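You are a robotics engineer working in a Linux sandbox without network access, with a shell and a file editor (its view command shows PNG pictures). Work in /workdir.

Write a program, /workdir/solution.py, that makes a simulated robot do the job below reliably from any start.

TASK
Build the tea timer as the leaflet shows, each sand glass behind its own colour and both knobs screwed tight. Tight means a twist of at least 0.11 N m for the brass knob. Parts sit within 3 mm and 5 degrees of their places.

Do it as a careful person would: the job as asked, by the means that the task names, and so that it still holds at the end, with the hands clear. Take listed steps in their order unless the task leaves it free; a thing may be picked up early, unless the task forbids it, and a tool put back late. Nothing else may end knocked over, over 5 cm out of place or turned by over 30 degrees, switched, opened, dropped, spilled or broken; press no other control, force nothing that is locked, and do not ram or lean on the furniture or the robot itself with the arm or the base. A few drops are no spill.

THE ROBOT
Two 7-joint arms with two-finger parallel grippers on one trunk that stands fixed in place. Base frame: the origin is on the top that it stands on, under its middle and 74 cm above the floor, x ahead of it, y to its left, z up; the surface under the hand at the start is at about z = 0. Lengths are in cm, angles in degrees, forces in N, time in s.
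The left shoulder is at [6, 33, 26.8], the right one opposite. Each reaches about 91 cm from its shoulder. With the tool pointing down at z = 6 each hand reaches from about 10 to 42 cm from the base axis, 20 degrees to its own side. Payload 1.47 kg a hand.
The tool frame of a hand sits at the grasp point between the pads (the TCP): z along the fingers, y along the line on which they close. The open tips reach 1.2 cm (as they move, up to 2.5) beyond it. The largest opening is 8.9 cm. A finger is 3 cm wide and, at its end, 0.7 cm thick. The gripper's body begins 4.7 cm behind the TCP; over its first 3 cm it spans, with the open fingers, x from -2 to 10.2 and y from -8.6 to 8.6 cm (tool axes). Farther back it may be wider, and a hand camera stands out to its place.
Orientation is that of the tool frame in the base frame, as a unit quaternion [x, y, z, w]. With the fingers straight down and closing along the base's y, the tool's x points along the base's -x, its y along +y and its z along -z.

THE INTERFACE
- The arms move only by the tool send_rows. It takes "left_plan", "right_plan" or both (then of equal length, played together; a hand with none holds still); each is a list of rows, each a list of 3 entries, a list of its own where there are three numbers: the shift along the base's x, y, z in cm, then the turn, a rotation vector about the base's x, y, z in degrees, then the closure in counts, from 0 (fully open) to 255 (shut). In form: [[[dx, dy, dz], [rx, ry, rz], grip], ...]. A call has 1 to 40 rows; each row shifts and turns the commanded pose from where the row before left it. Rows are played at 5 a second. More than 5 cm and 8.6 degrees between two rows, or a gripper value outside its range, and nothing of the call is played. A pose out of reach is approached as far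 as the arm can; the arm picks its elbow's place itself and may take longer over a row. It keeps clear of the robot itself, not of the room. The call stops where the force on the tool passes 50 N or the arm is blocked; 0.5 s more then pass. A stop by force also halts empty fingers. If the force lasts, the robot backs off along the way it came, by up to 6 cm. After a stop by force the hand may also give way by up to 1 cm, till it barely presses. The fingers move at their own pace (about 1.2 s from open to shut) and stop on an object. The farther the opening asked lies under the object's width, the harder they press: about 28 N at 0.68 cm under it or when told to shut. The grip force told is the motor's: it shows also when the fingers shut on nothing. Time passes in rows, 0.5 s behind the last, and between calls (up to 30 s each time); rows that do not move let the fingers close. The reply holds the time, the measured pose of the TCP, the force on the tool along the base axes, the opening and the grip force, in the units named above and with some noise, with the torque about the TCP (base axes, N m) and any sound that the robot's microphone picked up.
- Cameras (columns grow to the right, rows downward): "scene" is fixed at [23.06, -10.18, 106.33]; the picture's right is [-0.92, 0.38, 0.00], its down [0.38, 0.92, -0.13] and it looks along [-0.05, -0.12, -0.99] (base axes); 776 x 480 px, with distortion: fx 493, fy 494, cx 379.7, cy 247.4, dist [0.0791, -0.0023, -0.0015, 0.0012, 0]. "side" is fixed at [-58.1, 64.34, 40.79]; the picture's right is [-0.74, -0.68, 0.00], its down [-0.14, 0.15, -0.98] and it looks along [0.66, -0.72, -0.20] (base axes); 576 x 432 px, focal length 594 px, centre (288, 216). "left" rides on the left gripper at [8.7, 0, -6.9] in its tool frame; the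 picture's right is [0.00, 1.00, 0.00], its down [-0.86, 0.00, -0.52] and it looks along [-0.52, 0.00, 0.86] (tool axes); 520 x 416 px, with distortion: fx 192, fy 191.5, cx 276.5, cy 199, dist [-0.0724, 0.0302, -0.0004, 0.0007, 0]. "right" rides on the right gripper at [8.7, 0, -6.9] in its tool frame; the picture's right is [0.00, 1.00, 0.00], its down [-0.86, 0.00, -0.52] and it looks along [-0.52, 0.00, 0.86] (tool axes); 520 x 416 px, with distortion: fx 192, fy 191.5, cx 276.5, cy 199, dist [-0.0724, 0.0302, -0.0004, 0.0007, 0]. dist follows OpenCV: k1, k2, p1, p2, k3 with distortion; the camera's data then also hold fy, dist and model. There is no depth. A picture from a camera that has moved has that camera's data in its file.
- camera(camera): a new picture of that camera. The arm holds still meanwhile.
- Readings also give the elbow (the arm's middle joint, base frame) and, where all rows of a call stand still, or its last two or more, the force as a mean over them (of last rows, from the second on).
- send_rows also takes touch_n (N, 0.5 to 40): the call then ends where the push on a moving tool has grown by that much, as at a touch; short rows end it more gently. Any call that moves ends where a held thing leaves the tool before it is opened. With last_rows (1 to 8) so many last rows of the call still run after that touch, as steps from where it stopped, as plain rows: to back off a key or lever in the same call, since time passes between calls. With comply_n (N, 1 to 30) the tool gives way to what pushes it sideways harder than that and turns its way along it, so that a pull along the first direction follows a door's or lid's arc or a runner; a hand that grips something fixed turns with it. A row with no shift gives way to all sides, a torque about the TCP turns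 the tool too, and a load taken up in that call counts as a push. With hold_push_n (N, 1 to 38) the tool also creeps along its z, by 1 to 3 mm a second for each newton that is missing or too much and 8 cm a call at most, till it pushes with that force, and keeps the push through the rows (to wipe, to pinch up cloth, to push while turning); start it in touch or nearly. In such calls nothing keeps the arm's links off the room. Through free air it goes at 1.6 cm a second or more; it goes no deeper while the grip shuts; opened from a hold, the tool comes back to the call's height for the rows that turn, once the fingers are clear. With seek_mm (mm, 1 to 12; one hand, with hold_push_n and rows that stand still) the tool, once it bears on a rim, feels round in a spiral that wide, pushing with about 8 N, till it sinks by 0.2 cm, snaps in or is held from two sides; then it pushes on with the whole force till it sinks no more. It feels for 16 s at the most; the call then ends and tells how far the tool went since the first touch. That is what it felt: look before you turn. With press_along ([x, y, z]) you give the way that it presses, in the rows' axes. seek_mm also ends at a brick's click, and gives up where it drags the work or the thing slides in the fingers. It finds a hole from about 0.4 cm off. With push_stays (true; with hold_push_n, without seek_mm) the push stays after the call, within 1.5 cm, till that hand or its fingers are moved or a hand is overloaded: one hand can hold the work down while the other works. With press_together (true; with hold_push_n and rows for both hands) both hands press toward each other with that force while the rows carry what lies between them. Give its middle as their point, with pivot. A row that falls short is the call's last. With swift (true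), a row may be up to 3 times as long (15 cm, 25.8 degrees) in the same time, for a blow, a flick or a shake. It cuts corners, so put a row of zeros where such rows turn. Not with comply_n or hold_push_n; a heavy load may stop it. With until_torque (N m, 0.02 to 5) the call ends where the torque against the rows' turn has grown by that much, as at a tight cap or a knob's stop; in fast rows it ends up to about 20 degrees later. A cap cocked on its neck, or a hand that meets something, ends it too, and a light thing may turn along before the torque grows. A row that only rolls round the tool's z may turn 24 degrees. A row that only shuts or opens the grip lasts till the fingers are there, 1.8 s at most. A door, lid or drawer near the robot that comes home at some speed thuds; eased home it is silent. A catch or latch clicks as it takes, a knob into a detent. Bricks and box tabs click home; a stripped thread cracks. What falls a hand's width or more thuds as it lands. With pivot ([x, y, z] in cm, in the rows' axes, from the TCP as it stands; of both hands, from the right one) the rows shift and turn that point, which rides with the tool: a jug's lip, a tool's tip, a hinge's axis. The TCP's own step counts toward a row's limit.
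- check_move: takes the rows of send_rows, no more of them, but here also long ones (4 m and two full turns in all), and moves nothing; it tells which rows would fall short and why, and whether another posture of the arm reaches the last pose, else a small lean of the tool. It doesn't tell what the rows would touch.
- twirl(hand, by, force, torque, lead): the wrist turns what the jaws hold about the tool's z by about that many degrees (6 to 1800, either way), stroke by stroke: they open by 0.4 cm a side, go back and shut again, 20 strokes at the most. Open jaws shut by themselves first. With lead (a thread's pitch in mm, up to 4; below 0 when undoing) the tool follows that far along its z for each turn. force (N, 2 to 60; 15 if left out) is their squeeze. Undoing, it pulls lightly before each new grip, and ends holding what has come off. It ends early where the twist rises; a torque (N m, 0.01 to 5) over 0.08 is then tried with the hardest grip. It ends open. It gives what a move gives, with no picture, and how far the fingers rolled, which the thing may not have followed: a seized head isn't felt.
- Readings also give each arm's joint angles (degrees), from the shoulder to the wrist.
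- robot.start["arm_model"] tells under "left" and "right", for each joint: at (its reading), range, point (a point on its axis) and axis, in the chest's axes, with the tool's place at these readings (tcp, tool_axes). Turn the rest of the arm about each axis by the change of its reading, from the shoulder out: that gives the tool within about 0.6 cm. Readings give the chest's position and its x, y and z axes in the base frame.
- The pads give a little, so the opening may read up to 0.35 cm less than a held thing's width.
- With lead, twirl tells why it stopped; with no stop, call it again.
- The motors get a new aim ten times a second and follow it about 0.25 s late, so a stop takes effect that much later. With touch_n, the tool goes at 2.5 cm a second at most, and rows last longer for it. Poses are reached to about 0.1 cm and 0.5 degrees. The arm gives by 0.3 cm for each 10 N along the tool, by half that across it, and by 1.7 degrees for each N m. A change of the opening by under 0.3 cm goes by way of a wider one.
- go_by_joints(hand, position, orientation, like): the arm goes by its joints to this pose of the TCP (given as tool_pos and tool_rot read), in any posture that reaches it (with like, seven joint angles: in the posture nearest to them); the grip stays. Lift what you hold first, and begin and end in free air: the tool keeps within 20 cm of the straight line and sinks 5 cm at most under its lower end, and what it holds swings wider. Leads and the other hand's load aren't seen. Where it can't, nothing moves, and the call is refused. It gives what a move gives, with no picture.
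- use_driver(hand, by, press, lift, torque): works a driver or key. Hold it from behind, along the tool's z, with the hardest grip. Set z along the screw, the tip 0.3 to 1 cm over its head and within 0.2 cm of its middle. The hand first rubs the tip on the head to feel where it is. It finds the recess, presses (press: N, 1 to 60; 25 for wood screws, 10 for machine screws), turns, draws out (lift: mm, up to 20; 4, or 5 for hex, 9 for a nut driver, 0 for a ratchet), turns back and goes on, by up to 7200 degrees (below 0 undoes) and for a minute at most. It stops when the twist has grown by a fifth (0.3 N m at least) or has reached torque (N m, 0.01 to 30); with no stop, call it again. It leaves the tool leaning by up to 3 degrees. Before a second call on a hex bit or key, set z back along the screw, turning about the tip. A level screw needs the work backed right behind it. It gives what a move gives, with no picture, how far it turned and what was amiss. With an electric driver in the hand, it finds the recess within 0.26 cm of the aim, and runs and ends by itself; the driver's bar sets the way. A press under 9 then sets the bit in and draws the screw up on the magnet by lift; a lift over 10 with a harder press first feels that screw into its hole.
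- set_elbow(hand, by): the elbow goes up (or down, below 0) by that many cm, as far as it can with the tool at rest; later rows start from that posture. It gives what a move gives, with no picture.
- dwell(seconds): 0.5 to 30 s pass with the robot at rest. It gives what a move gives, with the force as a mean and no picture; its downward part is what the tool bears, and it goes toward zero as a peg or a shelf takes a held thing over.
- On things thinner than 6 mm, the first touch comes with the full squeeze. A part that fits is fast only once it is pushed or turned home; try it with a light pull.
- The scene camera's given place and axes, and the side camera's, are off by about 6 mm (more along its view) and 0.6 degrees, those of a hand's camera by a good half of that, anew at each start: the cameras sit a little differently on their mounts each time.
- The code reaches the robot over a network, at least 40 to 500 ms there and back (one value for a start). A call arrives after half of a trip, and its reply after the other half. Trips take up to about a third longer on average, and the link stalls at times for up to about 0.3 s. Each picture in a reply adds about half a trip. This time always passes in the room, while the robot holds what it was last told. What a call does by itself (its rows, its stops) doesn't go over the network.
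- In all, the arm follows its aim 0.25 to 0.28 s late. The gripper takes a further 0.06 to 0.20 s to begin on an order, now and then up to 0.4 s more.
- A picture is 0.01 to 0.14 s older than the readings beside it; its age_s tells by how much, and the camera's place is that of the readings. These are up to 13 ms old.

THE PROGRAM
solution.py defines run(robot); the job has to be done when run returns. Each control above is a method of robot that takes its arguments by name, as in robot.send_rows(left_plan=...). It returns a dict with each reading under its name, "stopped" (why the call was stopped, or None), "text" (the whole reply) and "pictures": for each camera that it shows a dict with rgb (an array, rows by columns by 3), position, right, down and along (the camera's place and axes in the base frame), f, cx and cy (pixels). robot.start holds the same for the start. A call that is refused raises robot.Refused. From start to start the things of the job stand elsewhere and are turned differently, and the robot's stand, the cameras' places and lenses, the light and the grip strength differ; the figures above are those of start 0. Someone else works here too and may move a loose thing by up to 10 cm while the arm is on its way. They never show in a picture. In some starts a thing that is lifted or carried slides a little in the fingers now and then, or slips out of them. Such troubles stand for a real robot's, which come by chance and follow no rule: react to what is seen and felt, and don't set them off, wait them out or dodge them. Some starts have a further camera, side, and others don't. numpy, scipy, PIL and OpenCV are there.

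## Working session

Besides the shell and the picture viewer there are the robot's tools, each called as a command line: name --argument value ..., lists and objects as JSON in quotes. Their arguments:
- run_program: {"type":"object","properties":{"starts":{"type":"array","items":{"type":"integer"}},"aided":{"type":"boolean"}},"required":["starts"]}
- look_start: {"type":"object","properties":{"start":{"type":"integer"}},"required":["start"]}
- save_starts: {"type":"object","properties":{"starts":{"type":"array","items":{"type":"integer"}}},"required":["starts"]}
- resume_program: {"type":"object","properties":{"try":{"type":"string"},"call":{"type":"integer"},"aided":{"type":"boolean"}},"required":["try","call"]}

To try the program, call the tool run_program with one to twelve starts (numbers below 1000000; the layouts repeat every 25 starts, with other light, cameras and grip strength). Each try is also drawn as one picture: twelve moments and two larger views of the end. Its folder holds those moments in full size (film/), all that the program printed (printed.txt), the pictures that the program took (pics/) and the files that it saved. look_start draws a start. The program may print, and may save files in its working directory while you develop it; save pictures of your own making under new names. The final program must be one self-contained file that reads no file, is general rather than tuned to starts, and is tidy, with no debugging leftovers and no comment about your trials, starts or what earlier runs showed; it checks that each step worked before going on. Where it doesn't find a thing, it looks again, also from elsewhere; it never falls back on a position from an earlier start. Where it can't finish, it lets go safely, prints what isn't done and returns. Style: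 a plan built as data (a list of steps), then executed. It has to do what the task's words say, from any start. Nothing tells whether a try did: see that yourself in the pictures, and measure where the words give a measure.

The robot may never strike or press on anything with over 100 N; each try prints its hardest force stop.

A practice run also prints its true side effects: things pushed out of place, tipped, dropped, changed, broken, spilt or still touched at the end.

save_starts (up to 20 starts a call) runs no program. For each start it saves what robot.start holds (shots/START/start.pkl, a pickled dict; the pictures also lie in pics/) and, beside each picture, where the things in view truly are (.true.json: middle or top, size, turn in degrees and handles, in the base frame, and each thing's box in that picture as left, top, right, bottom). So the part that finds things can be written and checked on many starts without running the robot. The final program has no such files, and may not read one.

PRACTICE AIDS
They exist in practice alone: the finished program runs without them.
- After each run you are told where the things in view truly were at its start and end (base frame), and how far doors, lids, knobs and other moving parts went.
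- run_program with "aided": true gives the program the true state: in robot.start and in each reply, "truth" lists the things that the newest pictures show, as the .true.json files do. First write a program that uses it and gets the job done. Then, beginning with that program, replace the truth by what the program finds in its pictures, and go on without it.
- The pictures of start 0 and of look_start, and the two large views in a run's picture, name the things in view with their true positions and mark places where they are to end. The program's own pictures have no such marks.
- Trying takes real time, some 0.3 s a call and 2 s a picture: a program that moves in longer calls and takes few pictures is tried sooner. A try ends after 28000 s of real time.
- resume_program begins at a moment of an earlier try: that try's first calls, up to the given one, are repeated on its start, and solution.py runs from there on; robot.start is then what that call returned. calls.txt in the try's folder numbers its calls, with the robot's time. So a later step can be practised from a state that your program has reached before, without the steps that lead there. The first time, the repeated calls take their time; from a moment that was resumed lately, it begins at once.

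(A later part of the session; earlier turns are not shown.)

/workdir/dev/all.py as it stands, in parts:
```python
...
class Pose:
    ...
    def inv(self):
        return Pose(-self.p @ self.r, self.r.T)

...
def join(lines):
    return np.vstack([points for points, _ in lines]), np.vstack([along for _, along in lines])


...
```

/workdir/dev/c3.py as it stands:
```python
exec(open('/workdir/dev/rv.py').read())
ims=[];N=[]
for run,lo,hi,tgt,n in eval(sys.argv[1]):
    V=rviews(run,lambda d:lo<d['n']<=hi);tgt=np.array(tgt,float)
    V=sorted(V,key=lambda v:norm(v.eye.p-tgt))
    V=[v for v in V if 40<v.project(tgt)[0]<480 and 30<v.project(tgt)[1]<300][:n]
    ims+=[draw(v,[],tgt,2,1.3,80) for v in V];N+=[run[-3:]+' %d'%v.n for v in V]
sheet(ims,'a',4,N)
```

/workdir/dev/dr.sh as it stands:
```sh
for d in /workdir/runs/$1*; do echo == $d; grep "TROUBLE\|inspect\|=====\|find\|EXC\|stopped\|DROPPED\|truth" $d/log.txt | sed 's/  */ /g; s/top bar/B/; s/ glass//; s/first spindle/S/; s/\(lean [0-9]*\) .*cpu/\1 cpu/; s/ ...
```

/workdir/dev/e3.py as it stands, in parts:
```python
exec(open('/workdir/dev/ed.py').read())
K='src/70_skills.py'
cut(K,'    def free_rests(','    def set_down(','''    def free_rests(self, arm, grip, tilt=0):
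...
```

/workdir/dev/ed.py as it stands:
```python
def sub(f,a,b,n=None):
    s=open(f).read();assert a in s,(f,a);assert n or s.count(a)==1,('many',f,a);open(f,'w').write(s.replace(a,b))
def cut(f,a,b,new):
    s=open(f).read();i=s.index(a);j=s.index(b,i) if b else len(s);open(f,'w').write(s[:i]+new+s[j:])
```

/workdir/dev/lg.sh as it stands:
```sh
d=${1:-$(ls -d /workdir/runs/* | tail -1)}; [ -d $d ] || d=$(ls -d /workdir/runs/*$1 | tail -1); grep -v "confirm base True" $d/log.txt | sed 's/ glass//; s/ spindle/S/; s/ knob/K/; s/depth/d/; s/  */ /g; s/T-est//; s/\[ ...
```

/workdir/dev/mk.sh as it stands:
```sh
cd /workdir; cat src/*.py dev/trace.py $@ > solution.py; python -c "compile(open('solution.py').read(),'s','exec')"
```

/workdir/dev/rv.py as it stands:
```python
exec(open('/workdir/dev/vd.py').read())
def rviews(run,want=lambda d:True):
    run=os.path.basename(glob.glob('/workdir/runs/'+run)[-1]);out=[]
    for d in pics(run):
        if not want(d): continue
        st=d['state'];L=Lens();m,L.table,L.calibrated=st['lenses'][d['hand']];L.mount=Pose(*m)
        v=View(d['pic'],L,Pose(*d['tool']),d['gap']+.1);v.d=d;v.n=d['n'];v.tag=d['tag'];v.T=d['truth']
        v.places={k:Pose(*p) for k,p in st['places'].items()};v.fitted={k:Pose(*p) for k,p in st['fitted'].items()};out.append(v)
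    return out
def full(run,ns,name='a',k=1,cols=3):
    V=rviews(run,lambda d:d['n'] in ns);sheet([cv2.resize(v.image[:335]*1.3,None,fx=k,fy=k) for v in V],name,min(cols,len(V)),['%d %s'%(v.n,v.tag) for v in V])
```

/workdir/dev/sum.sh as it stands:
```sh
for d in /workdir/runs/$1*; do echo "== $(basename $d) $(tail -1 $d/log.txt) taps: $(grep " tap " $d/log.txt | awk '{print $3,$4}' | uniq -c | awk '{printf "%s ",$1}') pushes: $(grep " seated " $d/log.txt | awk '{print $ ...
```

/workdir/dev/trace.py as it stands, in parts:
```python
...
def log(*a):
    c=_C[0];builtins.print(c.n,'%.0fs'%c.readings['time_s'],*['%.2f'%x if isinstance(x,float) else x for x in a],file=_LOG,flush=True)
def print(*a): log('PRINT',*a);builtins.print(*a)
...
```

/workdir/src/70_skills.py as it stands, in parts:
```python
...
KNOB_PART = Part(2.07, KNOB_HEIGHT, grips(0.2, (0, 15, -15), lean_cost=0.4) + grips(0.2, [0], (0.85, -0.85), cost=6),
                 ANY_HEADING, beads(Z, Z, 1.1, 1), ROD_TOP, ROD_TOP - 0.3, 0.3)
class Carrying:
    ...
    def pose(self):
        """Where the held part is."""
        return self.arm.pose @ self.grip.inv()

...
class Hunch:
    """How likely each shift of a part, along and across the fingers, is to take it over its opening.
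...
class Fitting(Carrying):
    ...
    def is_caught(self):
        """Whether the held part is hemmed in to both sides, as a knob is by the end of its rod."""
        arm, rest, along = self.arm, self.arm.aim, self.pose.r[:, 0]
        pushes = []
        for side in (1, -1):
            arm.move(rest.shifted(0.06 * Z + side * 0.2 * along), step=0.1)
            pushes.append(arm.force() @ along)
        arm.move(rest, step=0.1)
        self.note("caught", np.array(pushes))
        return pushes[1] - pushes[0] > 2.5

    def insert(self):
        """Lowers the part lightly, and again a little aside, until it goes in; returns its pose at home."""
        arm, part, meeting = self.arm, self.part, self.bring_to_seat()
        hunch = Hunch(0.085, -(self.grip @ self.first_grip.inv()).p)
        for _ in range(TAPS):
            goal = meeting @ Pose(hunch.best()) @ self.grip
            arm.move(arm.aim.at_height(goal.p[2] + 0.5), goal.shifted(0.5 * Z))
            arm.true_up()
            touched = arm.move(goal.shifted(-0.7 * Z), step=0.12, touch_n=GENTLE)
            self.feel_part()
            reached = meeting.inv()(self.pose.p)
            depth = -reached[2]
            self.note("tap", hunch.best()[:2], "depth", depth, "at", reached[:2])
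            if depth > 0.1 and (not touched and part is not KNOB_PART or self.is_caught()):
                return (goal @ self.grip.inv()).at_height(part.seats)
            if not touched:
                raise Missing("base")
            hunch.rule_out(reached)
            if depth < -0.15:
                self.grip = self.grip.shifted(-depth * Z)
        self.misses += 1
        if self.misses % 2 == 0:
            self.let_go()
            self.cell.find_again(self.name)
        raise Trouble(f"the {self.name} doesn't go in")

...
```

```bash
cd /workdir && sh dev/sum.sh 036 6; sh dev/lg.sh 036_start202 130 | grep "top bar\|range\|tight\|turning" | cut -d' ' -f1,3-; grep -h "confirm base" runs/036_start202/log.txt | awk '{$2="";print}' | cut -c1-90 | awk -F']' '{split($3,a," "); if (a[1]>0.7||a[1]<-0.7) print}'
```

```text
== 036_start177 604 1204s end taps: 1 1 4 2 1 1 8 5  pushes: 1 1 1 1 7 4 
604 1204s PRINT All steps are done.
== 036_start202 600 1182s end taps: 3 1 2 2 1 3 1 4  pushes: 1 1 1 1 1 2 
315 512s TROUBLE the top bar sits too high
318 518s truth [([19.7, 21.8, 11.7], 3)]
600 1182s PRINT All steps are done.
262 ===== top bar left lean 0 [-5. 0. 2.6] 19.84 [101. 29. -46. 74. -159. -85. -33.] cpu 2
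276 confirm top bar True [.9 .75] d [.13 .02] .1  [-.01 -.06 0.] tilt 0
291 top bar in hand .59 .59 [.01 -.05 .07] [-0. .13 .02]  [-.08 -.09 .02] tilt 0
294 top bar in hand .61 .61 [.05 -.05 .09] [-0. -.02 -.04]  [-.07 -.07 -.05] tilt 0
296 top bar tap [0. 0.] d .72 at [.02 .04]  [.01 -0. .02] tilt 0
297 top bar seated [.08 .03 .21] [0. 0.]  [-.01 -.06 .24] tilt 3
303 top bar check [.78 .61] [-.01 .09 .38]  [-.03 .06 .45] tilt 3
315 top bar check [.71 .86] [-.02 .06 .46]  [.01 .01 .45] tilt 3
315 TROUBLE the top bar sits too high
318 ===== top bar left lean 12 [1.49 0. 1.91] 1.22 [17. -20. 10. 125. -164. -72. 103.] cpu 5
325 confirm top bar True [.66 .73] d [-.05 .07] -.0  [.06 -.05 -.01] tilt 3
339 top bar in hand .59 .63 [0. -.05 .13] [-0. 3.33 .06]  [-.01 -.06 -0.] tilt 3
342 top bar in hand .75 .75 [.02 -.01 .03] [-0. .02 .06]  [0. .01 -.16] tilt 1
344 top bar tap [0. 0.] d -.04 at [-0. .01]  [0. .02 -.14] tilt 0
346 top bar tap [.09 -.04] d .68 at [.09 -.04]  [.08 0. -.12] tilt 0
347 top bar seated [.03 .04 .09] [0. 0.]  [.04 .03 -.04] tilt 0
353 top bar check [.78 .58] [-.01 -.02 .11]  [0. 0. .05] tilt 0
388 firstK range 80 88  [0. .05 .01] tilt 0
396 firstK turning 4.46 right .00 
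407 firstK range 88 88 
458 firstK tight 12 1 True 21.9 
462 firstK tight 13 2 True 22.0 
507 secondK range 112 88  [.19 -.13 -0.] tilt 0
515 secondK turning 5.38 left .00 
529 secondK range 88 120 
572 secondK tight 10 1 True 21.9 
576 secondK tight 11 2 False 22.3 
594 top bar check [.75 .62] [.02 .01 .13]  [.06 -.04 -.05] tilt 0
515  confirm base True [0.74 0.28] d [0.03 0.01] 3.1 T-est [0.07 0.04 0. ] tilt 0 yaw 0.7
```

```bash
cd /workdir && cat > dev/final.sh <<'E'
cd /workdir; cat src/*.py | grep -v "self\.note(\|^ *log(" > ${1:-solution.py}
python - ${1:-solution.py} <<'P'
import sys,ast,re
s=open(sys.argv[1]).read();t=ast.parse(s)
print(len(s.split('\n')),'lines; long:',[i+1 for i,l in enumerate(s.split('\n')) if len(l)>120])
names={n.name for n in ast.walk(t) if isinstance(n,(ast.FunctionDef,ast.ClassDef))}|{n.id for n in ast.walk(t) if isinstance(n,ast.Name) and isinstance(n.ctx,ast.Store)}|{n.attr for n in ast.walk(t) if isinstance(n,ast.Attribute) and isinstance(n.ctx,ast.Store)}
print('once:',[n for n in names if len(re.findall(r'\b%s\b'%n,s))<2])
for f in ast.walk(t):
    if isinstance(f,ast.FunctionDef):
        st={n.id for n in ast.walk(f) if isinstance(n,ast.Name) and isinstance(n.ctx,ast.Store)}|{a.arg for a in f.args.args}
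        ld={n.id for n in ast.walk(f) if isinstance(n,ast.Name) and isinstance(n.ctx,ast.Load)}
        if st-ld-{'_','self'}: print('unused',f.name,st-ld-{'_','self'})
print(re.findall(r'\bterr\b|\blog\(.*|truth|\.note\(',s))
P
E
sh dev/final.sh /tmp/final.py; sh dev/mk.sh
```

```text
1862 lines; long: []
once: ['__call__', 'run', '__matmul__']
unused edges {'eye'}
['log((cv2.GaussianBlur(self.image, (0, 0), 0.6) + 6) / (self.lens.table + 6))', 'log(self.image + 12)']
```

run_program --starts '[225,226,230,231,232,233,235,236,237,240,241,244]' --aided true

```text
start 225: the program ran to its end; ended at 1281 s after 725 calls; force stops 0; side effects: none; picture: runs/037_start225/film.png
truly, at the start (base frame, cm): timer base middle [22.0, -17.9, 6.3], turned -36.0 degrees; green sand glass middle [19.4, 1.7, 6.0], turned 177.0 degrees; red sand glass middle [27.6, 6.8, 6.0], turned 177.0 degrees; yellow sand glass middle [20.0, 12.7, 6.0], turned 177.0 degrees; top bar middle [23.3, -42.8, 2.5], turned -96.0 degrees; spindle middle [35.9, -38.1, 5.2], turned 174.0 degrees; spindle middle [34.6, -50.1, 5.2], turned 174.0 degrees; brass knob middle [30.1, -32.8, 1.9], turned -131.0 degrees; brass knob middle [28.5, -44.9, 1.9], turned 156.0 degrees; tea timer leaflet middle [53.8, -14.2, 13.3], turned -90.0 degrees; sand glass board middle [23.2, 7.0, 0.9], turned -93.0 degrees; spindle board middle [29.3, -43.5, 1.5], turned -96.0 degrees
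truly, at the end (base frame, cm): timer base middle [21.8, -18.0, 6.3], turned -36.0 degrees; green sand glass middle [18.9, -15.2, 6.5], turned 134.0 degrees; red sand glass middle [22.2, -17.6, 6.5], turned 156.0 degrees; yellow sand glass middle [25.4, -19.9, 6.5], turned 141.0 degrees; top bar middle [22.1, -17.6, 11.2], turned -36.0 degrees; spindle middle [15.8, -12.8, 6.5], turned -161.0 degrees; spindle middle [28.5, -22.2, 6.5], turned -107.0 degrees; brass knob middle [15.8, -12.9, 12.6], turned -56.0 degrees; brass knob middle [28.5, -22.2, 12.6], turned -123.0 degrees; spindle board middle [29.3, -43.5, 1.5], turned -96.0 degrees
All steps are done.

start 226: the program ran to its end; ended at 1092 s after 645 calls; force stops 0; side effects: none; picture: runs/037_start226/film.png
truly, at the start (base frame, cm): timer base middle [22.5, -18.1, 6.3], turned -37.0 degrees; green sand glass middle [20.7, 2.6, 6.0], turned 175.0 degrees; red sand glass middle [29.2, 7.3, 6.0], turned 175.0 degrees; yellow sand glass middle [21.7, 13.5, 6.0], turned 175.0 degrees; top bar middle [22.3, -44.9, 2.5], turned -82.0 degrees; spindle middle [33.4, -37.4, 5.2], turned -172.0 degrees; spindle middle [35.0, -49.2, 5.2], turned -172.0 degrees; brass knob middle [26.9, -37.6, 1.9], turned 104.0 degrees; brass knob middle [28.7, -52.9, 1.9], turned 51.0 degrees; tea timer leaflet middle [53.5, -18.8, 13.3], turned -86.0 degrees; sand glass board middle [24.7, 7.7, 0.9], turned -95.0 degrees; spindle board middle [28.3, -44.1, 1.5], turned -82.0 degrees
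truly, at the end (base frame, cm): timer base middle [22.4, -17.9, 6.3], turned -37.0 degrees; green sand glass middle [19.5, -15.0, 6.5], turned 63.0 degrees; red sand glass middle [22.8, -17.5, 6.5], turned -117.0 degrees; yellow sand glass middle [26.0, -19.7, 6.5], turned 59.0 degrees; top bar middle [22.7, -17.4, 11.2], turned -37.0 degrees; spindle middle [16.4, -12.8, 6.5], turned -71.0 degrees; spindle middle [29.1, -22.1, 6.5], turned -163.0 degrees; brass knob middle [16.4, -12.7, 12.6], turned -179.0 degrees; brass knob middle [29.1, -22.1, 12.6], turned -164.0 degrees; spindle board middle [28.3, -44.1, 1.5], turned -82.0 degrees
All steps are done.

start 230: the program ran to its end; ended at 2039 s after 1294 calls; force stops 0; side effects: none; picture: runs/037_start230/film.png
truly, at the start (base frame, cm): timer base middle [22.8, -22.3, 6.3], turned 115.0 degrees; green sand glass middle [15.4, -2.2, 6.0], turned -176.0 degrees; red sand glass middle [23.0, 3.9, 6.0], turned -176.0 degrees; yellow sand glass middle [14.6, 8.8, 6.0], turned -176.0 degrees; top bar middle [16.7, -48.9, 2.5], turned -105.0 degrees; spindle middle [29.9, -46.3, 5.2], turned 165.0 degrees; spindle middle [26.7, -57.9, 5.2], turned 165.0 degrees; brass knob middle [24.9, -43.7, 1.9], turned 144.0 degrees; brass knob middle [20.5, -56.9, 1.9], turned -82.0 degrees; tea timer leaflet middle [51.2, -19.1, 13.3], turned -87.0 degrees; sand glass board middle [18.5, 3.6, 0.9], turned -86.0 degrees; spindle board middle [22.5, -50.5, 1.5], turned -105.0 degrees
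truly, at the end (base frame, cm): timer base middle [22.6, -22.6, 6.3], turned 117.0 degrees; green sand glass middle [24.0, -26.3, 6.5], turned 16.0 degrees; red sand glass middle [22.1, -22.9, 6.5], turned 151.0 degrees; yellow sand glass middle [20.4, -19.3, 6.5], turned 166.0 degrees; top bar middle [22.1, -22.8, 11.2], turned 117.0 degrees; spindle middle [25.7, -29.9, 6.5], turned 128.0 degrees; spindle middle [18.6, -15.7, 6.5], turned 14.0 degrees; brass knob middle [-8.7, -40.9, 1.0], turned -27.0 degrees; brass knob middle [25.7, -29.9, 12.6], turned 0.0 degrees; spindle board middle [22.5, -50.5, 1.5], turned -105.0 degrees
Stopped: the second knob isn't where it should be.
Not done: second knob.

start 231: the program ran to its end; ended at 978 s after 571 calls; force stops 0; side effects: none; picture: runs/037_start231/film.png
truly, at the start (base frame, cm): timer base middle [25.8, -17.8, 6.3], turned -50.0 degrees; green sand glass middle [24.4, 0.5, 6.0], turned -174.0 degrees; red sand glass middle [31.9, 6.8, 6.0], turned -174.0 degrees; yellow sand glass middle [23.3, 11.5, 6.0], turned -174.0 degrees; top bar middle [18.7, -41.5, 2.5], turned -94.0 degrees; spindle middle [31.1, -36.4, 5.2], turned 176.0 degrees; spindle middle [30.3, -48.3, 5.2], turned 176.0 degrees; brass knob middle [26.4, -39.5, 1.9], turned 144.0 degrees; brass knob middle [26.5, -44.4, 1.9], turned 84.0 degrees; tea timer leaflet middle [50.0, -13.1, 13.3], turned -93.0 degrees; sand glass board middle [27.4, 6.4, 0.9], turned -84.0 degrees
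truly, at the end (base frame, cm): timer base middle [25.6, -18.0, 6.3], turned -47.0 degrees; green sand glass middle [23.3, -14.6, 6.5], turned -162.0 degrees; red sand glass middle [26.0, -17.6, 6.5], turned 138.0 degrees; yellow sand glass middle [28.7, -20.5, 6.5], turned 154.0 degrees; top bar middle [25.9, -17.6, 11.2], turned -47.0 degrees; spindle middle [20.6, -11.8, 6.5], turned -172.0 degrees; spindle middle [31.4, -23.3, 6.5], turned -80.0 degrees; brass knob middle [20.6, -11.8, 12.6], turned -155.0 degrees; brass knob middle [31.4, -23.4, 12.6], turned 121.0 degrees; spindle board middle [24.7, -41.9, 1.5], turned -94.0 degrees
All steps are done.

start 232: the program ran to its end; ended at 1107 s after 691 calls; force stops 0; side effects: none; picture: runs/037_start232/film.png
truly, at the start (base frame, cm): timer base middle [20.8, 7.3, 6.3], turned -166.0 degrees; green sand glass middle [20.1, 23.1, 6.0], turned 165.0 degrees; red sand glass middle [29.3, 26.4, 6.0], turned 165.0 degrees; yellow sand glass middle [22.9, 33.7, 6.0], turned 165.0 degrees; top bar middle [22.2, -24.4, 2.5], turned -101.0 degrees; spindle middle [35.2, -20.8, 5.2], turned 169.0 degrees; spindle middle [32.9, -32.6, 5.2], turned 169.0 degrees; brass knob middle [30.4, -20.4, 1.9], turned -141.0 degrees; brass knob middle [30.2, -26.8, 1.9], turned -111.0 degrees; tea timer leaflet middle [54.4, 5.9, 13.3], turned -95.0 degrees; spindle board middle [28.1, -25.5, 1.5], turned -101.0 degrees; sand glass board middle [24.9, 27.5, 0.9], turned -105.0 degrees
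truly, at the end (base frame, cm): timer base middle [21.2, 6.7, 6.3], turned -161.0 degrees; green sand glass middle [25.2, 7.4, 6.5], turned -163.0 degrees; red sand glass middle [21.4, 6.1, 6.5], turned 139.0 degrees; yellow sand glass middle [17.6, 4.9, 6.5], turned -162.0 degrees; top bar middle [21.5, 6.2, 11.2], turned -162.0 degrees; spindle middle [28.9, 8.7, 6.5], turned -128.0 degrees; spindle middle [13.9, 3.7, 6.5], turned -8.0 degrees; brass knob middle [28.9, 8.7, 12.6], turned -90.0 degrees; brass knob middle [13.9, 3.6, 12.6], turned -167.0 degrees; spindle board middle [28.1, -25.5, 1.5], turned -101.0 degrees
All steps are done.

start 233: the program ran to its end; ended at 1281 s after 789 calls; force stops 0; side effects: none; picture: runs/037_start233/film.png
truly, at the start (base frame, cm): timer base middle [21.3, -18.1, 6.3], turned 152.0 degrees; green sand glass middle [22.7, 0.4, 6.0], turned 179.0 degrees; red sand glass middle [30.8, 5.9, 6.0], turned 179.0 degrees; yellow sand glass middle [22.8, 11.4, 6.0], turned 179.0 degrees; top bar middle [22.0, -46.8, 2.5], turned -81.0 degrees; spindle middle [33.0, -39.0, 5.2], turned -171.0 degrees; spindle middle [34.8, -50.9, 5.2], turned -171.0 degrees; brass knob middle [25.3, -36.3, 1.9], turned -134.0 degrees; brass knob middle [29.0, -49.3, 1.9], turned -171.0 degrees; tea timer leaflet middle [54.8, -26.5, 13.3], turned -87.0 degrees; sand glass board middle [26.3, 5.9, 0.9], turned -91.0 degrees
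truly, at the end (base frame, cm): timer base middle [21.2, -18.6, 6.3], turned 150.0 degrees; green sand glass middle [24.4, -21.1, 6.5], turned -162.0 degrees; red sand glass middle [20.9, -19.2, 6.5], turned -107.0 degrees; yellow sand glass middle [17.4, -17.2, 6.5], turned 135.0 degrees; top bar middle [20.9, -19.1, 11.2], turned -30.0 degrees; spindle middle [27.8, -23.0, 6.5], turned -96.0 degrees; spindle middle [14.0, -15.2, 6.5], turned -144.0 degrees; brass knob middle [27.8, -23.1, 12.6], turned 139.0 degrees; brass knob middle [14.1, -15.2, 12.6], turned 42.0 degrees; spindle board middle [28.0, -45.9, 1.5], turned -81.0 degrees
All steps are done.

start 235: the program ran to its end; ended at 1069 s after 599 calls; force stops 0; side effects: none; picture: runs/037_start235/film.png
truly, at the start (base frame, cm): timer base middle [18.5, -18.0, 6.3], turned -140.0 degrees; green sand glass middle [23.4, -0.4, 6.0], turned -160.0 degrees; red sand glass middle [29.1, 7.5, 6.0], turned -160.0 degrees; yellow sand glass middle [19.7, 9.9, 6.0], turned -160.0 degrees; top bar middle [18.6, -39.6, 2.5], turned -90.0 degrees; spindle middle [30.6, -33.7, 5.2], turned 180.0 degrees; spindle middle [30.5, -45.7, 5.2], turned 180.0 degrees; brass knob middle [25.1, -36.2, 1.9], turned 180.0 degrees; brass knob middle [28.7, -53.5, 1.0], turned 94.0 degrees; tea timer leaflet middle [51.8, -25.8, 13.3], turned -99.0 degrees; sand glass board middle [24.8, 5.9, 0.9], turned -70.0 degrees
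truly, at the end (base frame, cm): timer base middle [18.1, -17.7, 6.3], turned -146.0 degrees; green sand glass middle [21.8, -16.0, 6.5], turned -127.0 degrees; red sand glass middle [18.5, -18.2, 6.5], turned -96.0 degrees; yellow sand glass middle [15.1, -20.5, 6.5], turned 174.0 degrees; top bar middle [18.4, -18.3, 11.2], turned 33.0 degrees; spindle middle [25.1, -13.9, 6.5], turned -162.0 degrees; spindle middle [11.9, -22.6, 6.5], turned -165.0 degrees; brass knob middle [25.0, -13.9, 12.6], turned -122.0 degrees; brass knob middle [11.9, -22.6, 12.6], turned 118.0 degrees; spindle board middle [24.5, -39.7, 1.5], turned -90.0 degrees
All steps are done.

start 236: the program ran to its end; ended at 1082 s after 607 calls; force stops 0; side effects: none; picture: runs/037_start236/film.png
truly, at the start (base frame, cm): timer base middle [21.1, 1.7, 6.3], turned 88.0 degrees; green sand glass middle [20.2, 18.3, 6.0], turned 177.0 degrees; red sand glass middle [28.5, 23.3, 6.0], turned 177.0 degrees; yellow sand glass middle [20.8, 29.3, 6.0], turned 177.0 degrees; top bar middle [19.4, -23.8, 2.5], turned -92.0 degrees; spindle middle [31.6, -18.3, 5.2], turned 178.0 degrees; spindle middle [31.1, -30.3, 5.2], turned 178.0 degrees; brass knob middle [26.7, -22.6, 1.9], turned -75.0 degrees; brass knob middle [26.7, -27.4, 1.9], turned 166.0 degrees; tea timer leaflet middle [52.5, -3.1, 13.3], turned -77.0 degrees; spindle board middle [25.4, -24.0, 1.5], turned -92.0 degrees
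truly, at the end (base frame, cm): timer base middle [20.9, 1.8, 6.3], turned 86.0 degrees; green sand glass middle [19.9, -2.2, 6.5], turned -173.0 degrees; red sand glass middle [20.3, 1.8, 6.5], turned 173.0 degrees; yellow sand glass middle [20.5, 5.8, 6.5], turned 97.0 degrees; top bar middle [20.3, 1.8, 11.2], turned -95.0 degrees; spindle middle [19.6, -6.1, 6.5], turned -148.0 degrees; spindle middle [20.9, 9.7, 6.5], turned -110.0 degrees; brass knob middle [19.6, -6.1, 12.6], turned 19.0 degrees; brass knob middle [20.9, 9.7, 12.6], turned -174.0 degrees; spindle board middle [25.4, -24.0, 1.5], turned -92.0 degrees
All steps are done.

start 237: the program ran to its end; ended at 1062 s after 527 calls; force stops 0; side effects: none; picture: runs/037_start237/film.png
truly, at the start (base frame, cm): timer base middle [19.4, -1.4, 6.3], turned -75.0 degrees; green sand glass middle [27.5, 18.9, 6.0], turned -174.0 degrees; red sand glass middle [35.0, 25.2, 6.0], turned -174.0 degrees; yellow sand glass middle [26.5, 29.9, 6.0], turned -174.0 degrees; top bar middle [26.2, -28.5, 2.5], turned -75.0 degrees; spindle middle [36.2, -19.6, 5.2], turned -165.0 degrees; spindle middle [39.3, -31.2, 5.2], turned -165.0 degrees; brass knob middle [31.6, -23.4, 1.9], turned -165.0 degrees; brass knob middle [34.1, -28.8, 1.9], turned 30.0 degrees; tea timer leaflet middle [60.6, -9.7, 13.3], turned -90.0 degrees; spindle board middle [32.0, -26.9, 1.5], turned -75.0 degrees; sand glass board middle [30.5, 24.8, 0.9], turned -84.0 degrees
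truly, at the end (base frame, cm): timer base middle [19.3, -1.6, 6.3], turned -74.0 degrees; green sand glass middle [18.7, 2.4, 6.5], turned 172.0 degrees; red sand glass middle [19.9, -1.4, 6.5], turned -158.0 degrees; yellow sand glass middle [21.0, -5.2, 6.5], turned -173.0 degrees; top bar middle [19.9, -1.4, 11.2], turned -74.0 degrees; spindle middle [17.7, 6.3, 6.5], turned -167.0 degrees; spindle middle [22.0, -9.0, 6.5], turned -93.0 degrees; brass knob middle [22.1, -9.0, 12.6], turned -72.0 degrees; brass knob middle [17.7, 6.2, 12.6], turned 84.0 degrees; sand glass board middle [30.5, 24.8, 0.9], turned -84.0 degrees; spindle board middle [32.0, -26.9, 1.5], turned -75.0 degrees
All steps are done.

start 240: the program ran to its end; ended at 1386 s after 702 calls; force stops 0; side effects: none; picture: runs/037_start240/film.png
truly, at the start (base frame, cm): timer base middle [20.7, -15.8, 6.3], turned 148.0 degrees; green sand glass middle [21.3, 0.4, 6.0], turned -178.0 degrees; red sand glass middle [29.1, 6.2, 6.0], turned -178.0 degrees; yellow sand glass middle [20.9, 11.4, 6.0], turned -178.0 degrees; top bar middle [20.6, -47.9, 2.5], turned -59.0 degrees; spindle middle [27.8, -36.6, 5.2], turned -149.0 degrees; spindle middle [34.0, -46.9, 5.2], turned -149.0 degrees; brass knob middle [27.1, -27.1, 1.0], turned -134.0 degrees; brass knob middle [28.0, -47.6, 1.9], turned -149.0 degrees; tea timer leaflet middle [53.2, -6.1, 13.3], turned -96.0 degrees; sand glass board middle [24.6, 6.0, 0.9], turned -88.0 degrees
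truly, at the end (base frame, cm): timer base middle [20.8, -15.7, 6.3], turned 144.0 degrees; green sand glass middle [23.7, -18.5, 6.5], turned 41.0 degrees; red sand glass middle [20.4, -16.1, 6.5], turned 176.0 degrees; yellow sand glass middle [17.1, -13.8, 6.5], turned 86.0 degrees; top bar middle [20.4, -16.1, 11.2], turned -36.0 degrees; spindle middle [26.8, -20.8, 6.5], turned -132.0 degrees; spindle middle [14.0, -11.5, 6.5], turned -162.0 degrees; brass knob middle [26.8, -20.8, 12.6], turned -166.0 degrees; brass knob middle [14.0, -11.5, 12.6], turned 75.0 degrees; spindle board middle [25.7, -44.8, 1.5], turned -59.0 degrees
All steps are done.

start 241: the program ran to its end; ended at 971 s after 528 calls; force stops 0; side effects: none; picture: runs/037_start241/film.png
truly, at the start (base frame, cm): timer base middle [21.3, -17.0, 6.3], turned 162.0 degrees; green sand glass middle [20.2, 1.7, 6.0], turned -175.0 degrees; red sand glass middle [27.6, 7.9, 6.0], turned -175.0 degrees; yellow sand glass middle [19.1, 12.6, 6.0], turned -175.0 degrees; top bar middle [20.0, -41.6, 2.5], turned -108.0 degrees; spindle middle [33.3, -39.7, 5.2], turned 162.0 degrees; spindle middle [29.5, -51.1, 5.2], turned 162.0 degrees; brass knob middle [21.6, -26.9, 1.0], turned 142.0 degrees; brass knob middle [25.1, -47.0, 1.9], turned 162.0 degrees; tea timer leaflet middle [51.6, -25.0, 13.3], turned -85.0 degrees; sand glass board middle [23.1, 7.5, 0.9], turned -85.0 degrees
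truly, at the end (base frame, cm): timer base middle [21.3, -16.8, 6.3], turned 164.0 degrees; green sand glass middle [24.9, -18.4, 6.5], turned 124.0 degrees; red sand glass middle [21.1, -17.4, 6.5], turned 169.0 degrees; yellow sand glass middle [17.3, -16.2, 6.5], turned -146.0 degrees; top bar middle [21.2, -17.4, 11.2], turned -16.0 degrees; spindle middle [28.8, -19.5, 6.5], turned -110.0 degrees; spindle middle [13.6, -15.1, 6.5], turned -128.0 degrees; brass knob middle [28.7, -19.6, 12.6], turned -167.0 degrees; brass knob middle [13.5, -15.2, 12.6], turned 162.0 degrees; spindle board middle [25.7, -43.5, 1.5], turned -108.0 degrees
All steps are done.

start 244: the program ran to its end; ended at 1041 s after 505 calls; force stops 0; side effects: none; picture: runs/037_start244/film.png
truly, at the start (base frame, cm): timer base middle [20.0, 4.0, 6.3], turned -149.0 degrees; green sand glass middle [20.9, 22.3, 6.0], turned 174.0 degrees; red sand glass middle [29.5, 26.9, 6.0], turned 174.0 degrees; yellow sand glass middle [22.1, 33.2, 6.0], turned 174.0 degrees; top bar middle [21.3, -21.2, 2.5], turned -107.0 degrees; spindle middle [34.6, -19.1, 5.2], turned 163.0 degrees; spindle middle [31.0, -30.5, 5.2], turned 163.0 degrees; brass knob middle [29.1, -18.4, 1.9], turned 59.0 degrees; brass knob middle [29.0, -24.4, 1.9], turned 80.0 degrees; tea timer leaflet middle [54.8, -3.3, 13.3], turned -93.0 degrees; spindle board middle [27.1, -23.0, 1.5], turned -107.0 degrees; sand glass board middle [25.0, 27.4, 0.9], turned -96.0 degrees
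truly, at the end (base frame, cm): timer base middle [20.1, 3.9, 6.3], turned -148.0 degrees; green sand glass middle [23.7, 5.5, 6.5], turned 116.0 degrees; red sand glass middle [20.4, 3.3, 6.5], turned 101.0 degrees; yellow sand glass middle [17.0, 1.2, 6.5], turned -174.0 degrees; top bar middle [20.4, 3.4, 11.2], turned -148.0 degrees; spindle middle [27.0, 7.5, 6.5], turned 179.0 degrees; spindle middle [13.6, -0.8, 6.5], turned -167.0 degrees; brass knob middle [27.1, 7.5, 12.6], turned 49.0 degrees; brass knob middle [13.7, -0.8, 12.6], turned -91.0 degrees; spindle board middle [27.1, -23.0, 1.5], turned -107.0 degrees
All steps are done.
```

```bash
cd /workdir && sh dev/sum.sh 037 5 | grep -v "PRINT All\| truth\| find .* True" | sed 's/the commanded pose.*//; s/  */ /g' | cut -c1-140
```

```text
== 037_start225 721 1281s end taps: 1 2 6 2 2 5 1 5 pushes: 1 1 1 1 1 1 
298 469s send_rows ['stopped in row 1 (right hand): the held thing left the tool; 
298 469s TROUBLE the right arm's move ended early: stopped in row 1 (right hand): the held thing left the tool; 
== 037_start226 644 1092s end taps: 1 1 1 1 1 9 3 5 pushes: 1 1 1 2 1 15 
309 433s TROUBLE the top bar doesn't go all the way down
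356 505s TROUBLE the first knob isn't where it should be
== 037_start230 1287 2039s end taps: 2 1 1 1 1 1 1 pushes: 1 1 1 1 11 7 
173 289s send_rows ['heard: thud']
174 290s go_by_joints ['stopped (right hand): the held thing left the tool; 
174 290s TROUBLE the right arm was stopped on its way: stopped (right hand): the held thing left the tool; 
== 037_start231 571 978s end taps: 1 7 2 2 1 1 23 1 pushes: 1 1 1 1 1 1 
363 520s TROUBLE the first knob doesn't go in
== 037_start232 691 1107s end taps: 1 2 2 1 1 1 2 34 pushes: 1 1 1 3 3 3 
416 649s go_by_joints ['heard: thud', 'stopped (right hand): the held thing left the tool; 
416 649s TROUBLE the right arm was stopped on its way: stopped (right hand): the held thing left the tool; 
417 650s send_rows ['stopped in row 1 (right hand): the held thing left the tool; 
== 037_start233 787 1281s end taps: 6 1 1 1 1 2 28 1 pushes: 1 1 1 1 5 3 
369 529s TROUBLE the first knob doesn't go in
493 794s send_rows ['stopped in row 6 (right hand): the held thing left the tool; 
493 794s TROUBLE the right arm's move ended early: stopped in row 6 (right hand): the held thing left the tool; 
== 037_start235 596 1069s end taps: 3 1 2 1 6 6 13 3 pushes: 1 1 1 1 5 1 
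== 037_start236 607 1082s end taps: 1 2 1 1 1 3 1 3 pushes: 1 1 1 3 9 17 
350 518s TROUBLE the top bar doesn't go all the way down
== 037_start237 527 1062s end taps: 6 2 1 1 1 15 1 1 pushes: 1 1 1 1 2 2 
== 037_start240 698 1386s end taps: 4 3 2 4 1 6 2 29 pushes: 1 1 1 1 1 15 
328 570s TROUBLE the top bar doesn't go all the way down
565 1070s TROUBLE the second knob doesn't go in
== 037_start241 525 971s end taps: 1 2 1 1 2 4 5 1 pushes: 1 1 1 1 3 6 
== 037_start244 505 1040s end taps: 1 1 4 1 1 1 1 1 pushes: 1 1 1 1 3 3 
```

```bash
cd /workdir && sh dev/dr.sh 037_start230 | cut -c1-100 | head -24; grep truth runs/037_start230/log.txt | sed -n 2,4p | cut -c1-100; for s in 225 232 233; do sh dev/dr.sh 037_start$s | grep -B1 -A6 -m1 "left the" | grep -v "left the\|find" | cut -c1-100; done
```

```text
== /workdir/runs/037_start230
38 ===== green right lean 0 cpu 9
82 ===== red right lean 0 cpu 3
116 ===== yellow right lean 0 cpu 11
150 ===== S right lean 0 cpu 8
174 go_by_joints ['stopped (right hand): the held thing left the tool; the commanded pose is now the
174 TROUBLE the right arm was stopped on its way: stopped (right hand): the held thing left the tool
186 find S True [.42 .59] [25.92 -33.65 .82] 90.00  [.03 -.01 .58] tilt 99
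210 inspect S [25.05 -37.91 1.45] 99.31 80.67  [.05 .01 -.05] tilt 99
222 ===== none S cpu 0
222 ===== S right lean 139 cpu 16
259 find S True [.41 .6 ] [30.68 -7.7 .82] 90.00  [-.57 -.31 -.02] tilt 90
283 inspect S [31.75 -12.39 2.44] 93.77 109.93  [.45 -8.11 -1.64] tilt 90
283 ===== S right lean 49 cpu 1
292 TROUBLE the S isn't where it should be
307 find S True [.45 .53] [34.46 -24.13 .82] 90.00  [-.04 -.08 -.02] tilt 90
331 inspect S [32.21 -20.52 .81] 89.51 118.38  [-.01 .02 -.01] tilt 90
331 ===== S right lean 55 cpu 10
376 find S True [.66 1. ] [36.04 10.03 0. ] .00  [.06 .07 -.03] tilt 0
394 find base True [.7 .97] [22.64 -22.41 0. ] .00  [.16 .11 0. ] tilt 0 yaw .0
421 inspect S [36.05 10.07 4.33] .00 .00  [.05 .03 -.03] tilt 0
421 ===== S right lean 15 cpu 14
456 ===== second spindle right lean 0 cpu 3
519 ===== B right lean 25 cpu 4
331 536s truth [([32.2, -20.5, 0.8], 90), ([26.7, -57.9, 5.2], 0)]
585 949s truth [([17.0, -49.3, 2.5], 0)]
702 1126s truth [([-8.7, -40.9, 1.0], 180), ([20.5, -56.9, 1.9], 0)]
283 ===== first knob right lean 0 cpu 3
338 inspect first knob [30.81 -30.77 1.04] 90.00 63.39  [-.01 -.03 .06] tilt 116
350 ===== none first knob cpu 0
350 ===== first knob right lean 110 cpu 5
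399 ===== second knob right lean 0 cpu 5
454 inspect second knob [21.66 .11 .95] .00 .00  [-.06 -.01 .05] tilt 0
466 ===== second knob right lean 15 cpu 3
547 TROUBLE the second knob doesn't go in
479 ===== second knob right lean 0 cpu 3
534 inspect second knob [19.58 -42.69 1.94] 90.00 5.91  [-.08 -.01 -.04] tilt 90
546 ===== none second knob cpu 0
546 ===== second knob right lean 90 cpu 12
```

```bash
cd /workdir && sh dev/lg.sh 037_start226 110 | grep "top bar" | cut -d' ' -f5- | sed -n '3,4p;13,24p;41,50p'; echo; sh dev/lg.sh 037_start231 110 | grep "firstK" | cut -d' ' -f4- | sed -n '2,12p;26,32p'
```

```text
in hand .71 .74 [.04 .01 .06] [0. .45 .03]  [.01 -.03 .01] tilt 0
in hand .68 .78 [.09 .01 -.08] [-0. 1.91 .03]  [.01 -.05 -.17] tilt 1
seated [-.02 .03 .85] [.02 0.]  [-.07 .06 .1] tilt 6
side [.1 .29 0.]  [-.05 .02 -.01] tilt 6
seated [-.02 .03 .86] [.02 -.02]  [-.07 .07 .09] tilt 6
side [.21 -.23 -0.]  [-.08 .07 0.] tilt 6
seated [-.02 .12 .86] [.02 -.02]  [-.13 -0. .09] tilt 6
side [-.34 -.26 0.]  [-.06 .07 0.] tilt 6
seated [-.01 .1 .87] [.02 -.02]  [-.12 .02 .08] tilt 6
side [-2.97 -.22 0.]  [-.07 .11 .05] tilt 6
seated [.01 .06 .86] [.02 -.02]  [-.07 .04 .09] tilt 6
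side [-.04 .19 0.]  [-.08 .05 0.] tilt 6
seated [.03 .1 .84] [.02 -.02]  [-.11 .02 .11] tilt 6
side [.03 .23 0.]  [-.04 .02 .01] tilt 6
tap [.17 0.] d .03 at [.18 -.03]  [-.09 .07 -.07] tilt 1
tap [-.09 .04] d -.00 at [-.1 .09]  [-.13 .01 0.] tilt 0
tap [0. -.09] d -.01 at [-.05 -.06]  [-.08 .06 -.01] tilt 0
tap [.17 .09] d .03 at [.11 .04]  [-.07 .08 -.07] tilt 0
tap [.09 -.13] d .78 at [.14 -.14]  [-.08 .04 -.02] tilt 0
seated [.04 .07 .06] [0. 0.]  [-.12 .07 -.01] tilt 0
check [.77 .63] [0. 0. .01]  [-.07 .07 .05] tilt 0
check [.66 .62] [-0. -.01 .02]  [-.01 -0. -.05] tilt 0

firstK True [.89 .98] d [.01 .19] .0  [.02 -.03 .05] tilt 0
in hand .84 .87 [.04 -0. .14] [0. -0. 0.]  [.1 -.01 .02] tilt 0
in hand .78 .79 [.03 0. .13] [0. -0. 0.]  [.1 -0. -.02] tilt 0
tap [0. 0.] d .05 at [-.07 .03]  [.09 .06 0.] tilt 0
tap [.04 0.] d .09 at [.03 0.]  [.09 .08 -.06] tilt 0
tap [.13 0.] d .35 at [.19 .04]  [.12 -.02 0.] tilt 0
caught [.03 .11]  [.1 .03 -.01] tilt 0
tap [-.04 -.09] d .04 at [-.07 -.06]  [.03 -.02 -.01] tilt 0
tap [.09 -.09] d .04 at [.05 -.09]  [.04 .01 -.01] tilt 0
tap [.04 .09] d .06 at [.05 .09]  [.07 .07 .01] tilt 0
tap [-.21 0.] d .04 at [-.23 .03]  [.05 .09 -.01] tilt 0
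tap [-.13 0.] d .05 at [-.15 .07]  [.1 .06 0.] tilt 0
tap [-.34 -.09] d .04 at [-.3 -.07]  [.13 .07 -.01] tilt 0
tap [.26 .17] d .04 at [.24 .18]  [.11 .03 -.01] tilt 0
tap [-.04 .21] d .04 at [.01 .29]  [.05 .03 -.01] tilt 0
the firstK doesn't go in
in hand .81 .82 [.04 -0. .14] [0. -0. 0.]  [.08 .05 -.04] tilt 0
in hand .66 .66 [.02 .01 .09] [0. 0. -0.]  [.08 .05 .03] tilt 0
```

```bash
cd /workdir && grep -h -B1 " caught " runs/03[2567]*/log.txt | grep -v "^--" | paste - - | sed 's/\[ */[/g; s/ *\]/]/g' | python -c "
import sys,re
R=[]
for l in sys.stdin:
    m=re.search(r's (\w+ \w+) tap .*depth (\S+) .*caught \[(\S+) +(\S+)\]',l)
    R.append((m[1].split()[1],float(m[2]),float(m[3]),float(m[4])))
print('no ',sorted(r for r in R if r[3]-r[2]<=2.5))
print('yes',' '.join('%s%.2f/%.1f/%.1f'%(r[0][0],*r[1:]) for r in sorted(R) if r[3]-r[2]>2.5))
"; for s in 232 233 240; do grep "knob tap" runs/037_start$s/log.txt | sed 's/.*depth //; s/ .*//' | tr '\n' ' '; echo; done
```

```text
no  [('bar', 0.12, -2.13, -0.24), ('bar', 0.12, -0.14, 0.09), ('bar', 0.12, -0.11, -0.07), ('bar', 0.12, 0.34, -0.07), ('bar', 0.14, -0.03, -0.11), ('bar', 0.17, -0.27, -0.09), ('glass', 0.1, 0.02, 1.68), ('glass', 0.11, -1.25, 1.05), ('glass', 0.11, -0.05, 1.83), ('glass', 0.12, -1.34, -0.05), ('glass', 0.13, -2.01, -0.07), ('glass', 0.13, -1.09, 0.34), ('glass', 0.13, -0.03, 1.9), ('glass', 0.14, -0.04, 1.86), ('glass', 0.14, 0.06, -0.25), ('glass', 0.14, 0.28, 0.05), ('glass', 0.15, -1.1, 0.13), ('glass', 0.15, -0.66, 1.74), ('glass', 0.15, -0.09, 2.06), ('glass', 0.15, -0.0, 1.82), ('glass', 0.15, 0.23, 1.69), ('glass', 0.16, -1.48, 0.52), ('glass', 0.16, -0.25, 1.45), ('glass', 0.16, -0.15, 1.47), ('glass', 0.16, -0.05, -0.25), ('glass', 0.18, -0.17, 1.29), ('glass', 0.18, -0.06, 0.08), ('glass',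 0.18, 0.22, 1.84), ('glass', 0.25, 0.07, 2.55), ('glass', 0.71, 0.03, 1.86), ('knob', 0.1, -0.09, -0.27), ('knob', 0.1, -0.02, 0.03), ('knob', 0.1, 0.11, -0.19), ('knob', 0.11, -0.14, -0.96), ('knob', 0.11, -0.13, -0.04), ('knob', 0.11, -0.01, -0.0), ('knob', 0.11, 0.06, -0.18), ('knob', 0.11, 0.07, 0.0), ('knob', 0.11, 0.12, -0.21), ('knob', 0.11, 0.24, 0.02), ('knob', 0.11, 0.32, 0.03), ('knob', 0.12, -2.37, 0.06), ('knob', 0.12, -0.06, 0.12), ('knob', 0.12, 0.01, -0.18), ('knob', 0.12, 0.02, -0.37), ('knob', 0.12, 0.02, 0.0), ('knob', 0.12, 0.14, -0.17), ('knob', 0.13, -0.01, 0.32), ('knob', 0.13, 0.01, -0.04), ('knob', 0.13, 0.07, -0.02), ('knob', 0.13, 0.27, -0.25), ('knob', 0.14, -0.16, 0.15), ('knob', 0.14, 0.12, 2.53), ('knob', 0.15, -0.3, -0.1), ('knob', 0.15, 0.08, -0.31), ('knob', 0.15, 0.19, -0.23), ('knob', 0.16, -0.33, 0.1), ('knob', 0.16, -0.03, -0.23), ('knob', 0.16, 0.2, 0.04), ('knob', 0.16, 0.28, -0.07), ('knob', 0.17, 0.15, -0.13), ('knob', 0.17, 0.25, -0.26), ('knob', 0.17, 0.66, 2.46), ('knob', 0.18, -1.28, -0.04), ('knob', 0.18, -0.24, 0.0), ('knob', 0.18, -0.19, 0.04), ('knob', 0.18, 0.07, -0.53), ('knob', 0.18, 0.07, 1.16), ('knob', 0.18, 0.2, -0.08), ('knob', 0.19, -0.98, -0.26), ('knob', 0.2, 0.01, 0.01), ('knob', 0.2, 0.01, 0.07), ('knob', 0.2, 0.03, -0.07), ('knob', 0.2, 0.1, 0.44), ('knob', 0.21, -0.24, -0.01), ('knob', 0.24, -0.73, -0.16), ('knob', 0.24, 0.03, 0.9), ('knob', 0.25, 0.08, -0.1), ('knob', 0.34, -0.07, 0.44), ('knob', 0.34, 0.36, 2.34), ('knob', 0.35, 0.03, 0.11), ('knob', 0.37, -0.86, 0.11), ('knob', 0.37, -0.02, -0.17), ('knob', 0.38, -2.6, -0.58), ('knob', 0.39, -0.08, -0.12), ('knob', 0.46, 0.1, 1.02), ('spindle', 0.11, 0.21, -0.1), ('spindle', 0.12, -1.37, -0.03), ('spindle', 0.12, 0.12, 1.1), ('spindle', 0.13, 0.07, -0.03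), ('spindle', 0.13, 0.08, -0.08), ('spindle', 0.14, -0.16, 0.16), ('spindle', 0.14, -0.08, 0.1), ('spindle', 0.14, 0.13, -0.19), ('spindle', 0.15, 0.2, -0.02)]
yes b0.14/-1.5/3.8 b0.16/-0.2/5.8 b0.24/-2.7/0.2 b0.26/-2.7/0.1 b0.65/-0.9/5.0 g0.12/-2.1/0.9 g0.16/-1.5/1.1 g0.18/-2.0/0.7 g0.55/-2.2/2.4 g0.68/-1.6/1.9 g0.71/-1.8/0.9 g0.80/-0.6/2.7 g0.81/-2.1/2.2 k0.11/-2.6/0.1 k0.13/0.1/2.7 k0.16/0.1/2.7 k0.17/-2.9/0.6 k0.17/-0.1/3.0 k0.19/-2.5/0.5 k0.23/0.1/3.1 k0.24/-2.4/2.2 k0.32/-4.0/1.1 k0.32/-2.6/0.7 k0.33/-4.3/2.6 k0.34/-4.4/5.8 k0.34/-4.1/3.7 k0.34/-3.2/4.9 k0.34/-2.5/2.0 k0.35/-3.9/3.2 k0.35/-3.0/2.3 k0.35/-2.9/1.9 k0.35/-2.7/2.8 k0.35/-2.6/4.5 k0.35/-1.7/2.6 k0.35/-1.7/3.6 k0.36/-5.6/5.5 k0.36/-5.2/4.2 k0.36/-4.2/3.2 k0.36/-3.8/3.8 k0.36/-3.2/1.5 k0.36/-2.9/0.3 k0.36/-2.9/1.4 k0.36/-2.3/2.6 k0.36/-1.9/2.3 k0.36/-0.7/2.2 k0.37/-4.1/3.6 k0.37/-3.3/3.5 k0.37/-3.2/1.6 k0.37/-2.0/2.9 k0.37/-1.9/1.6 k0.37/-0.9/3.4 k0.38/-5.0/1.0 k0.38/-3.4/3.4 k0.38/-3.1/2.2 k0.39/-4.5/4.0 k0.39/-3.2/5.7 k0.40/-2.6/5.4 k0.70/-3.1/4.2
0.10 0.34 0.24 0.13 0.03 0.06 0.04 0.04 0.05 0.04 0.05 0.04 0.04 0.04 0.03 0.04 0.05 0.04 0.11 0.07 0.06 0.07 0.06 0.08 0.12 0.05 0.07 0.08 0.11 0.08 0.24 0.06 0.08 0.04 0.02 0.36 
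0.06 0.08 0.06 0.18 0.08 0.07 0.13 0.18 0.07 0.07 0.10 0.09 0.07 0.08 0.13 0.07 0.08 0.09 0.07 0.08 0.08 0.09 0.14 0.07 0.06 0.08 0.08 0.11 0.32 
0.16 0.19 0.06 0.12 0.06 0.15 0.07 0.08 0.17 0.03 0.07 0.07 0.06 0.10 0.11 0.15 0.06 0.07 0.05 0.06 0.07 0.07 0.07 0.10 0.09 0.08 0.07 0.12 0.11 0.11 0.24 
```

```bash
cd /workdir && python - <<'E'
import sys;sys.path.insert(0,'dev')
from ed import *
f='src/70_skills.py'
sub(f,'self.arm, self.arm.aim, self.pose.r[:, 0]','self.arm, self.arm.aim, self.cell.places["base"].r[:, 0]')
sub(f,'side * 0.2 * along','side * 0.24 * along')
sub(f,'''        hunch = Hunch(0.085, -(self.grip @ self.first_grip.inv()).p)
''','''        hunch, shallowest = Hunch(0.085, -(self.grip @ self.first_grip.inv()).p), np.inf
''')
sub(f,'''            if depth > 0.1 and (not touched and part is not KNOB_PART or self.is_caught()):
''','''            shallowest = min(shallowest, max(depth, 0.05))
            has_sunk = touched and depth > shallowest + 0.22 if part is KNOB_PART else not touched
            if depth > 0.1 and (has_sunk or self.is_caught()):
''')
E
sh dev/dr.sh 037_start230 | sed -n 25,40p | cut -c1-100; python dev/c3.py "[('037_start230',640,760,(-8.7,-40.9,1),4)]"
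```

```text
534 send_rows ['stopped in row 6 (right hand): the held thing left the tool; the commanded pose is n
534 TROUBLE the right arm's move ended early: stopped in row 6 (right hand): the held thing left the
549 find B True [.82 .96] [17.02 -49.29 2.1 ] .00  [-.02 -.01 0. ] tilt 0
573 inspect B [17.01 -49.33 2.5 ] 1.23 157.42  [-.01 .03 -0. ] tilt 0
585 ===== B right lean 25 cpu 3
636 ===== first knob right lean 0 cpu 13
654 go_by_joints ['heard: thud', 'stopped (right hand): the held thing left the tool; the commanded 
654 TROUBLE the right arm was stopped on its way: stopped (right hand): the held thing left the tool
666 find first knob True [.6 .74] [21.01 -56.26 2.2 ] .00  [-.51 -.64 -1.25] tilt 0
690 inspect first knob [20.49 -56.88 1.85] .00 .00  [.01 -.02 .05] tilt 0
702 ===== first knob right lean 0 cpu 3
803 ===== second knob right lean 0 cpu 3
812 TROUBLE the second knob isn't where it should be
827 find second knob False
843 find second knob False
873 find second knob False
```

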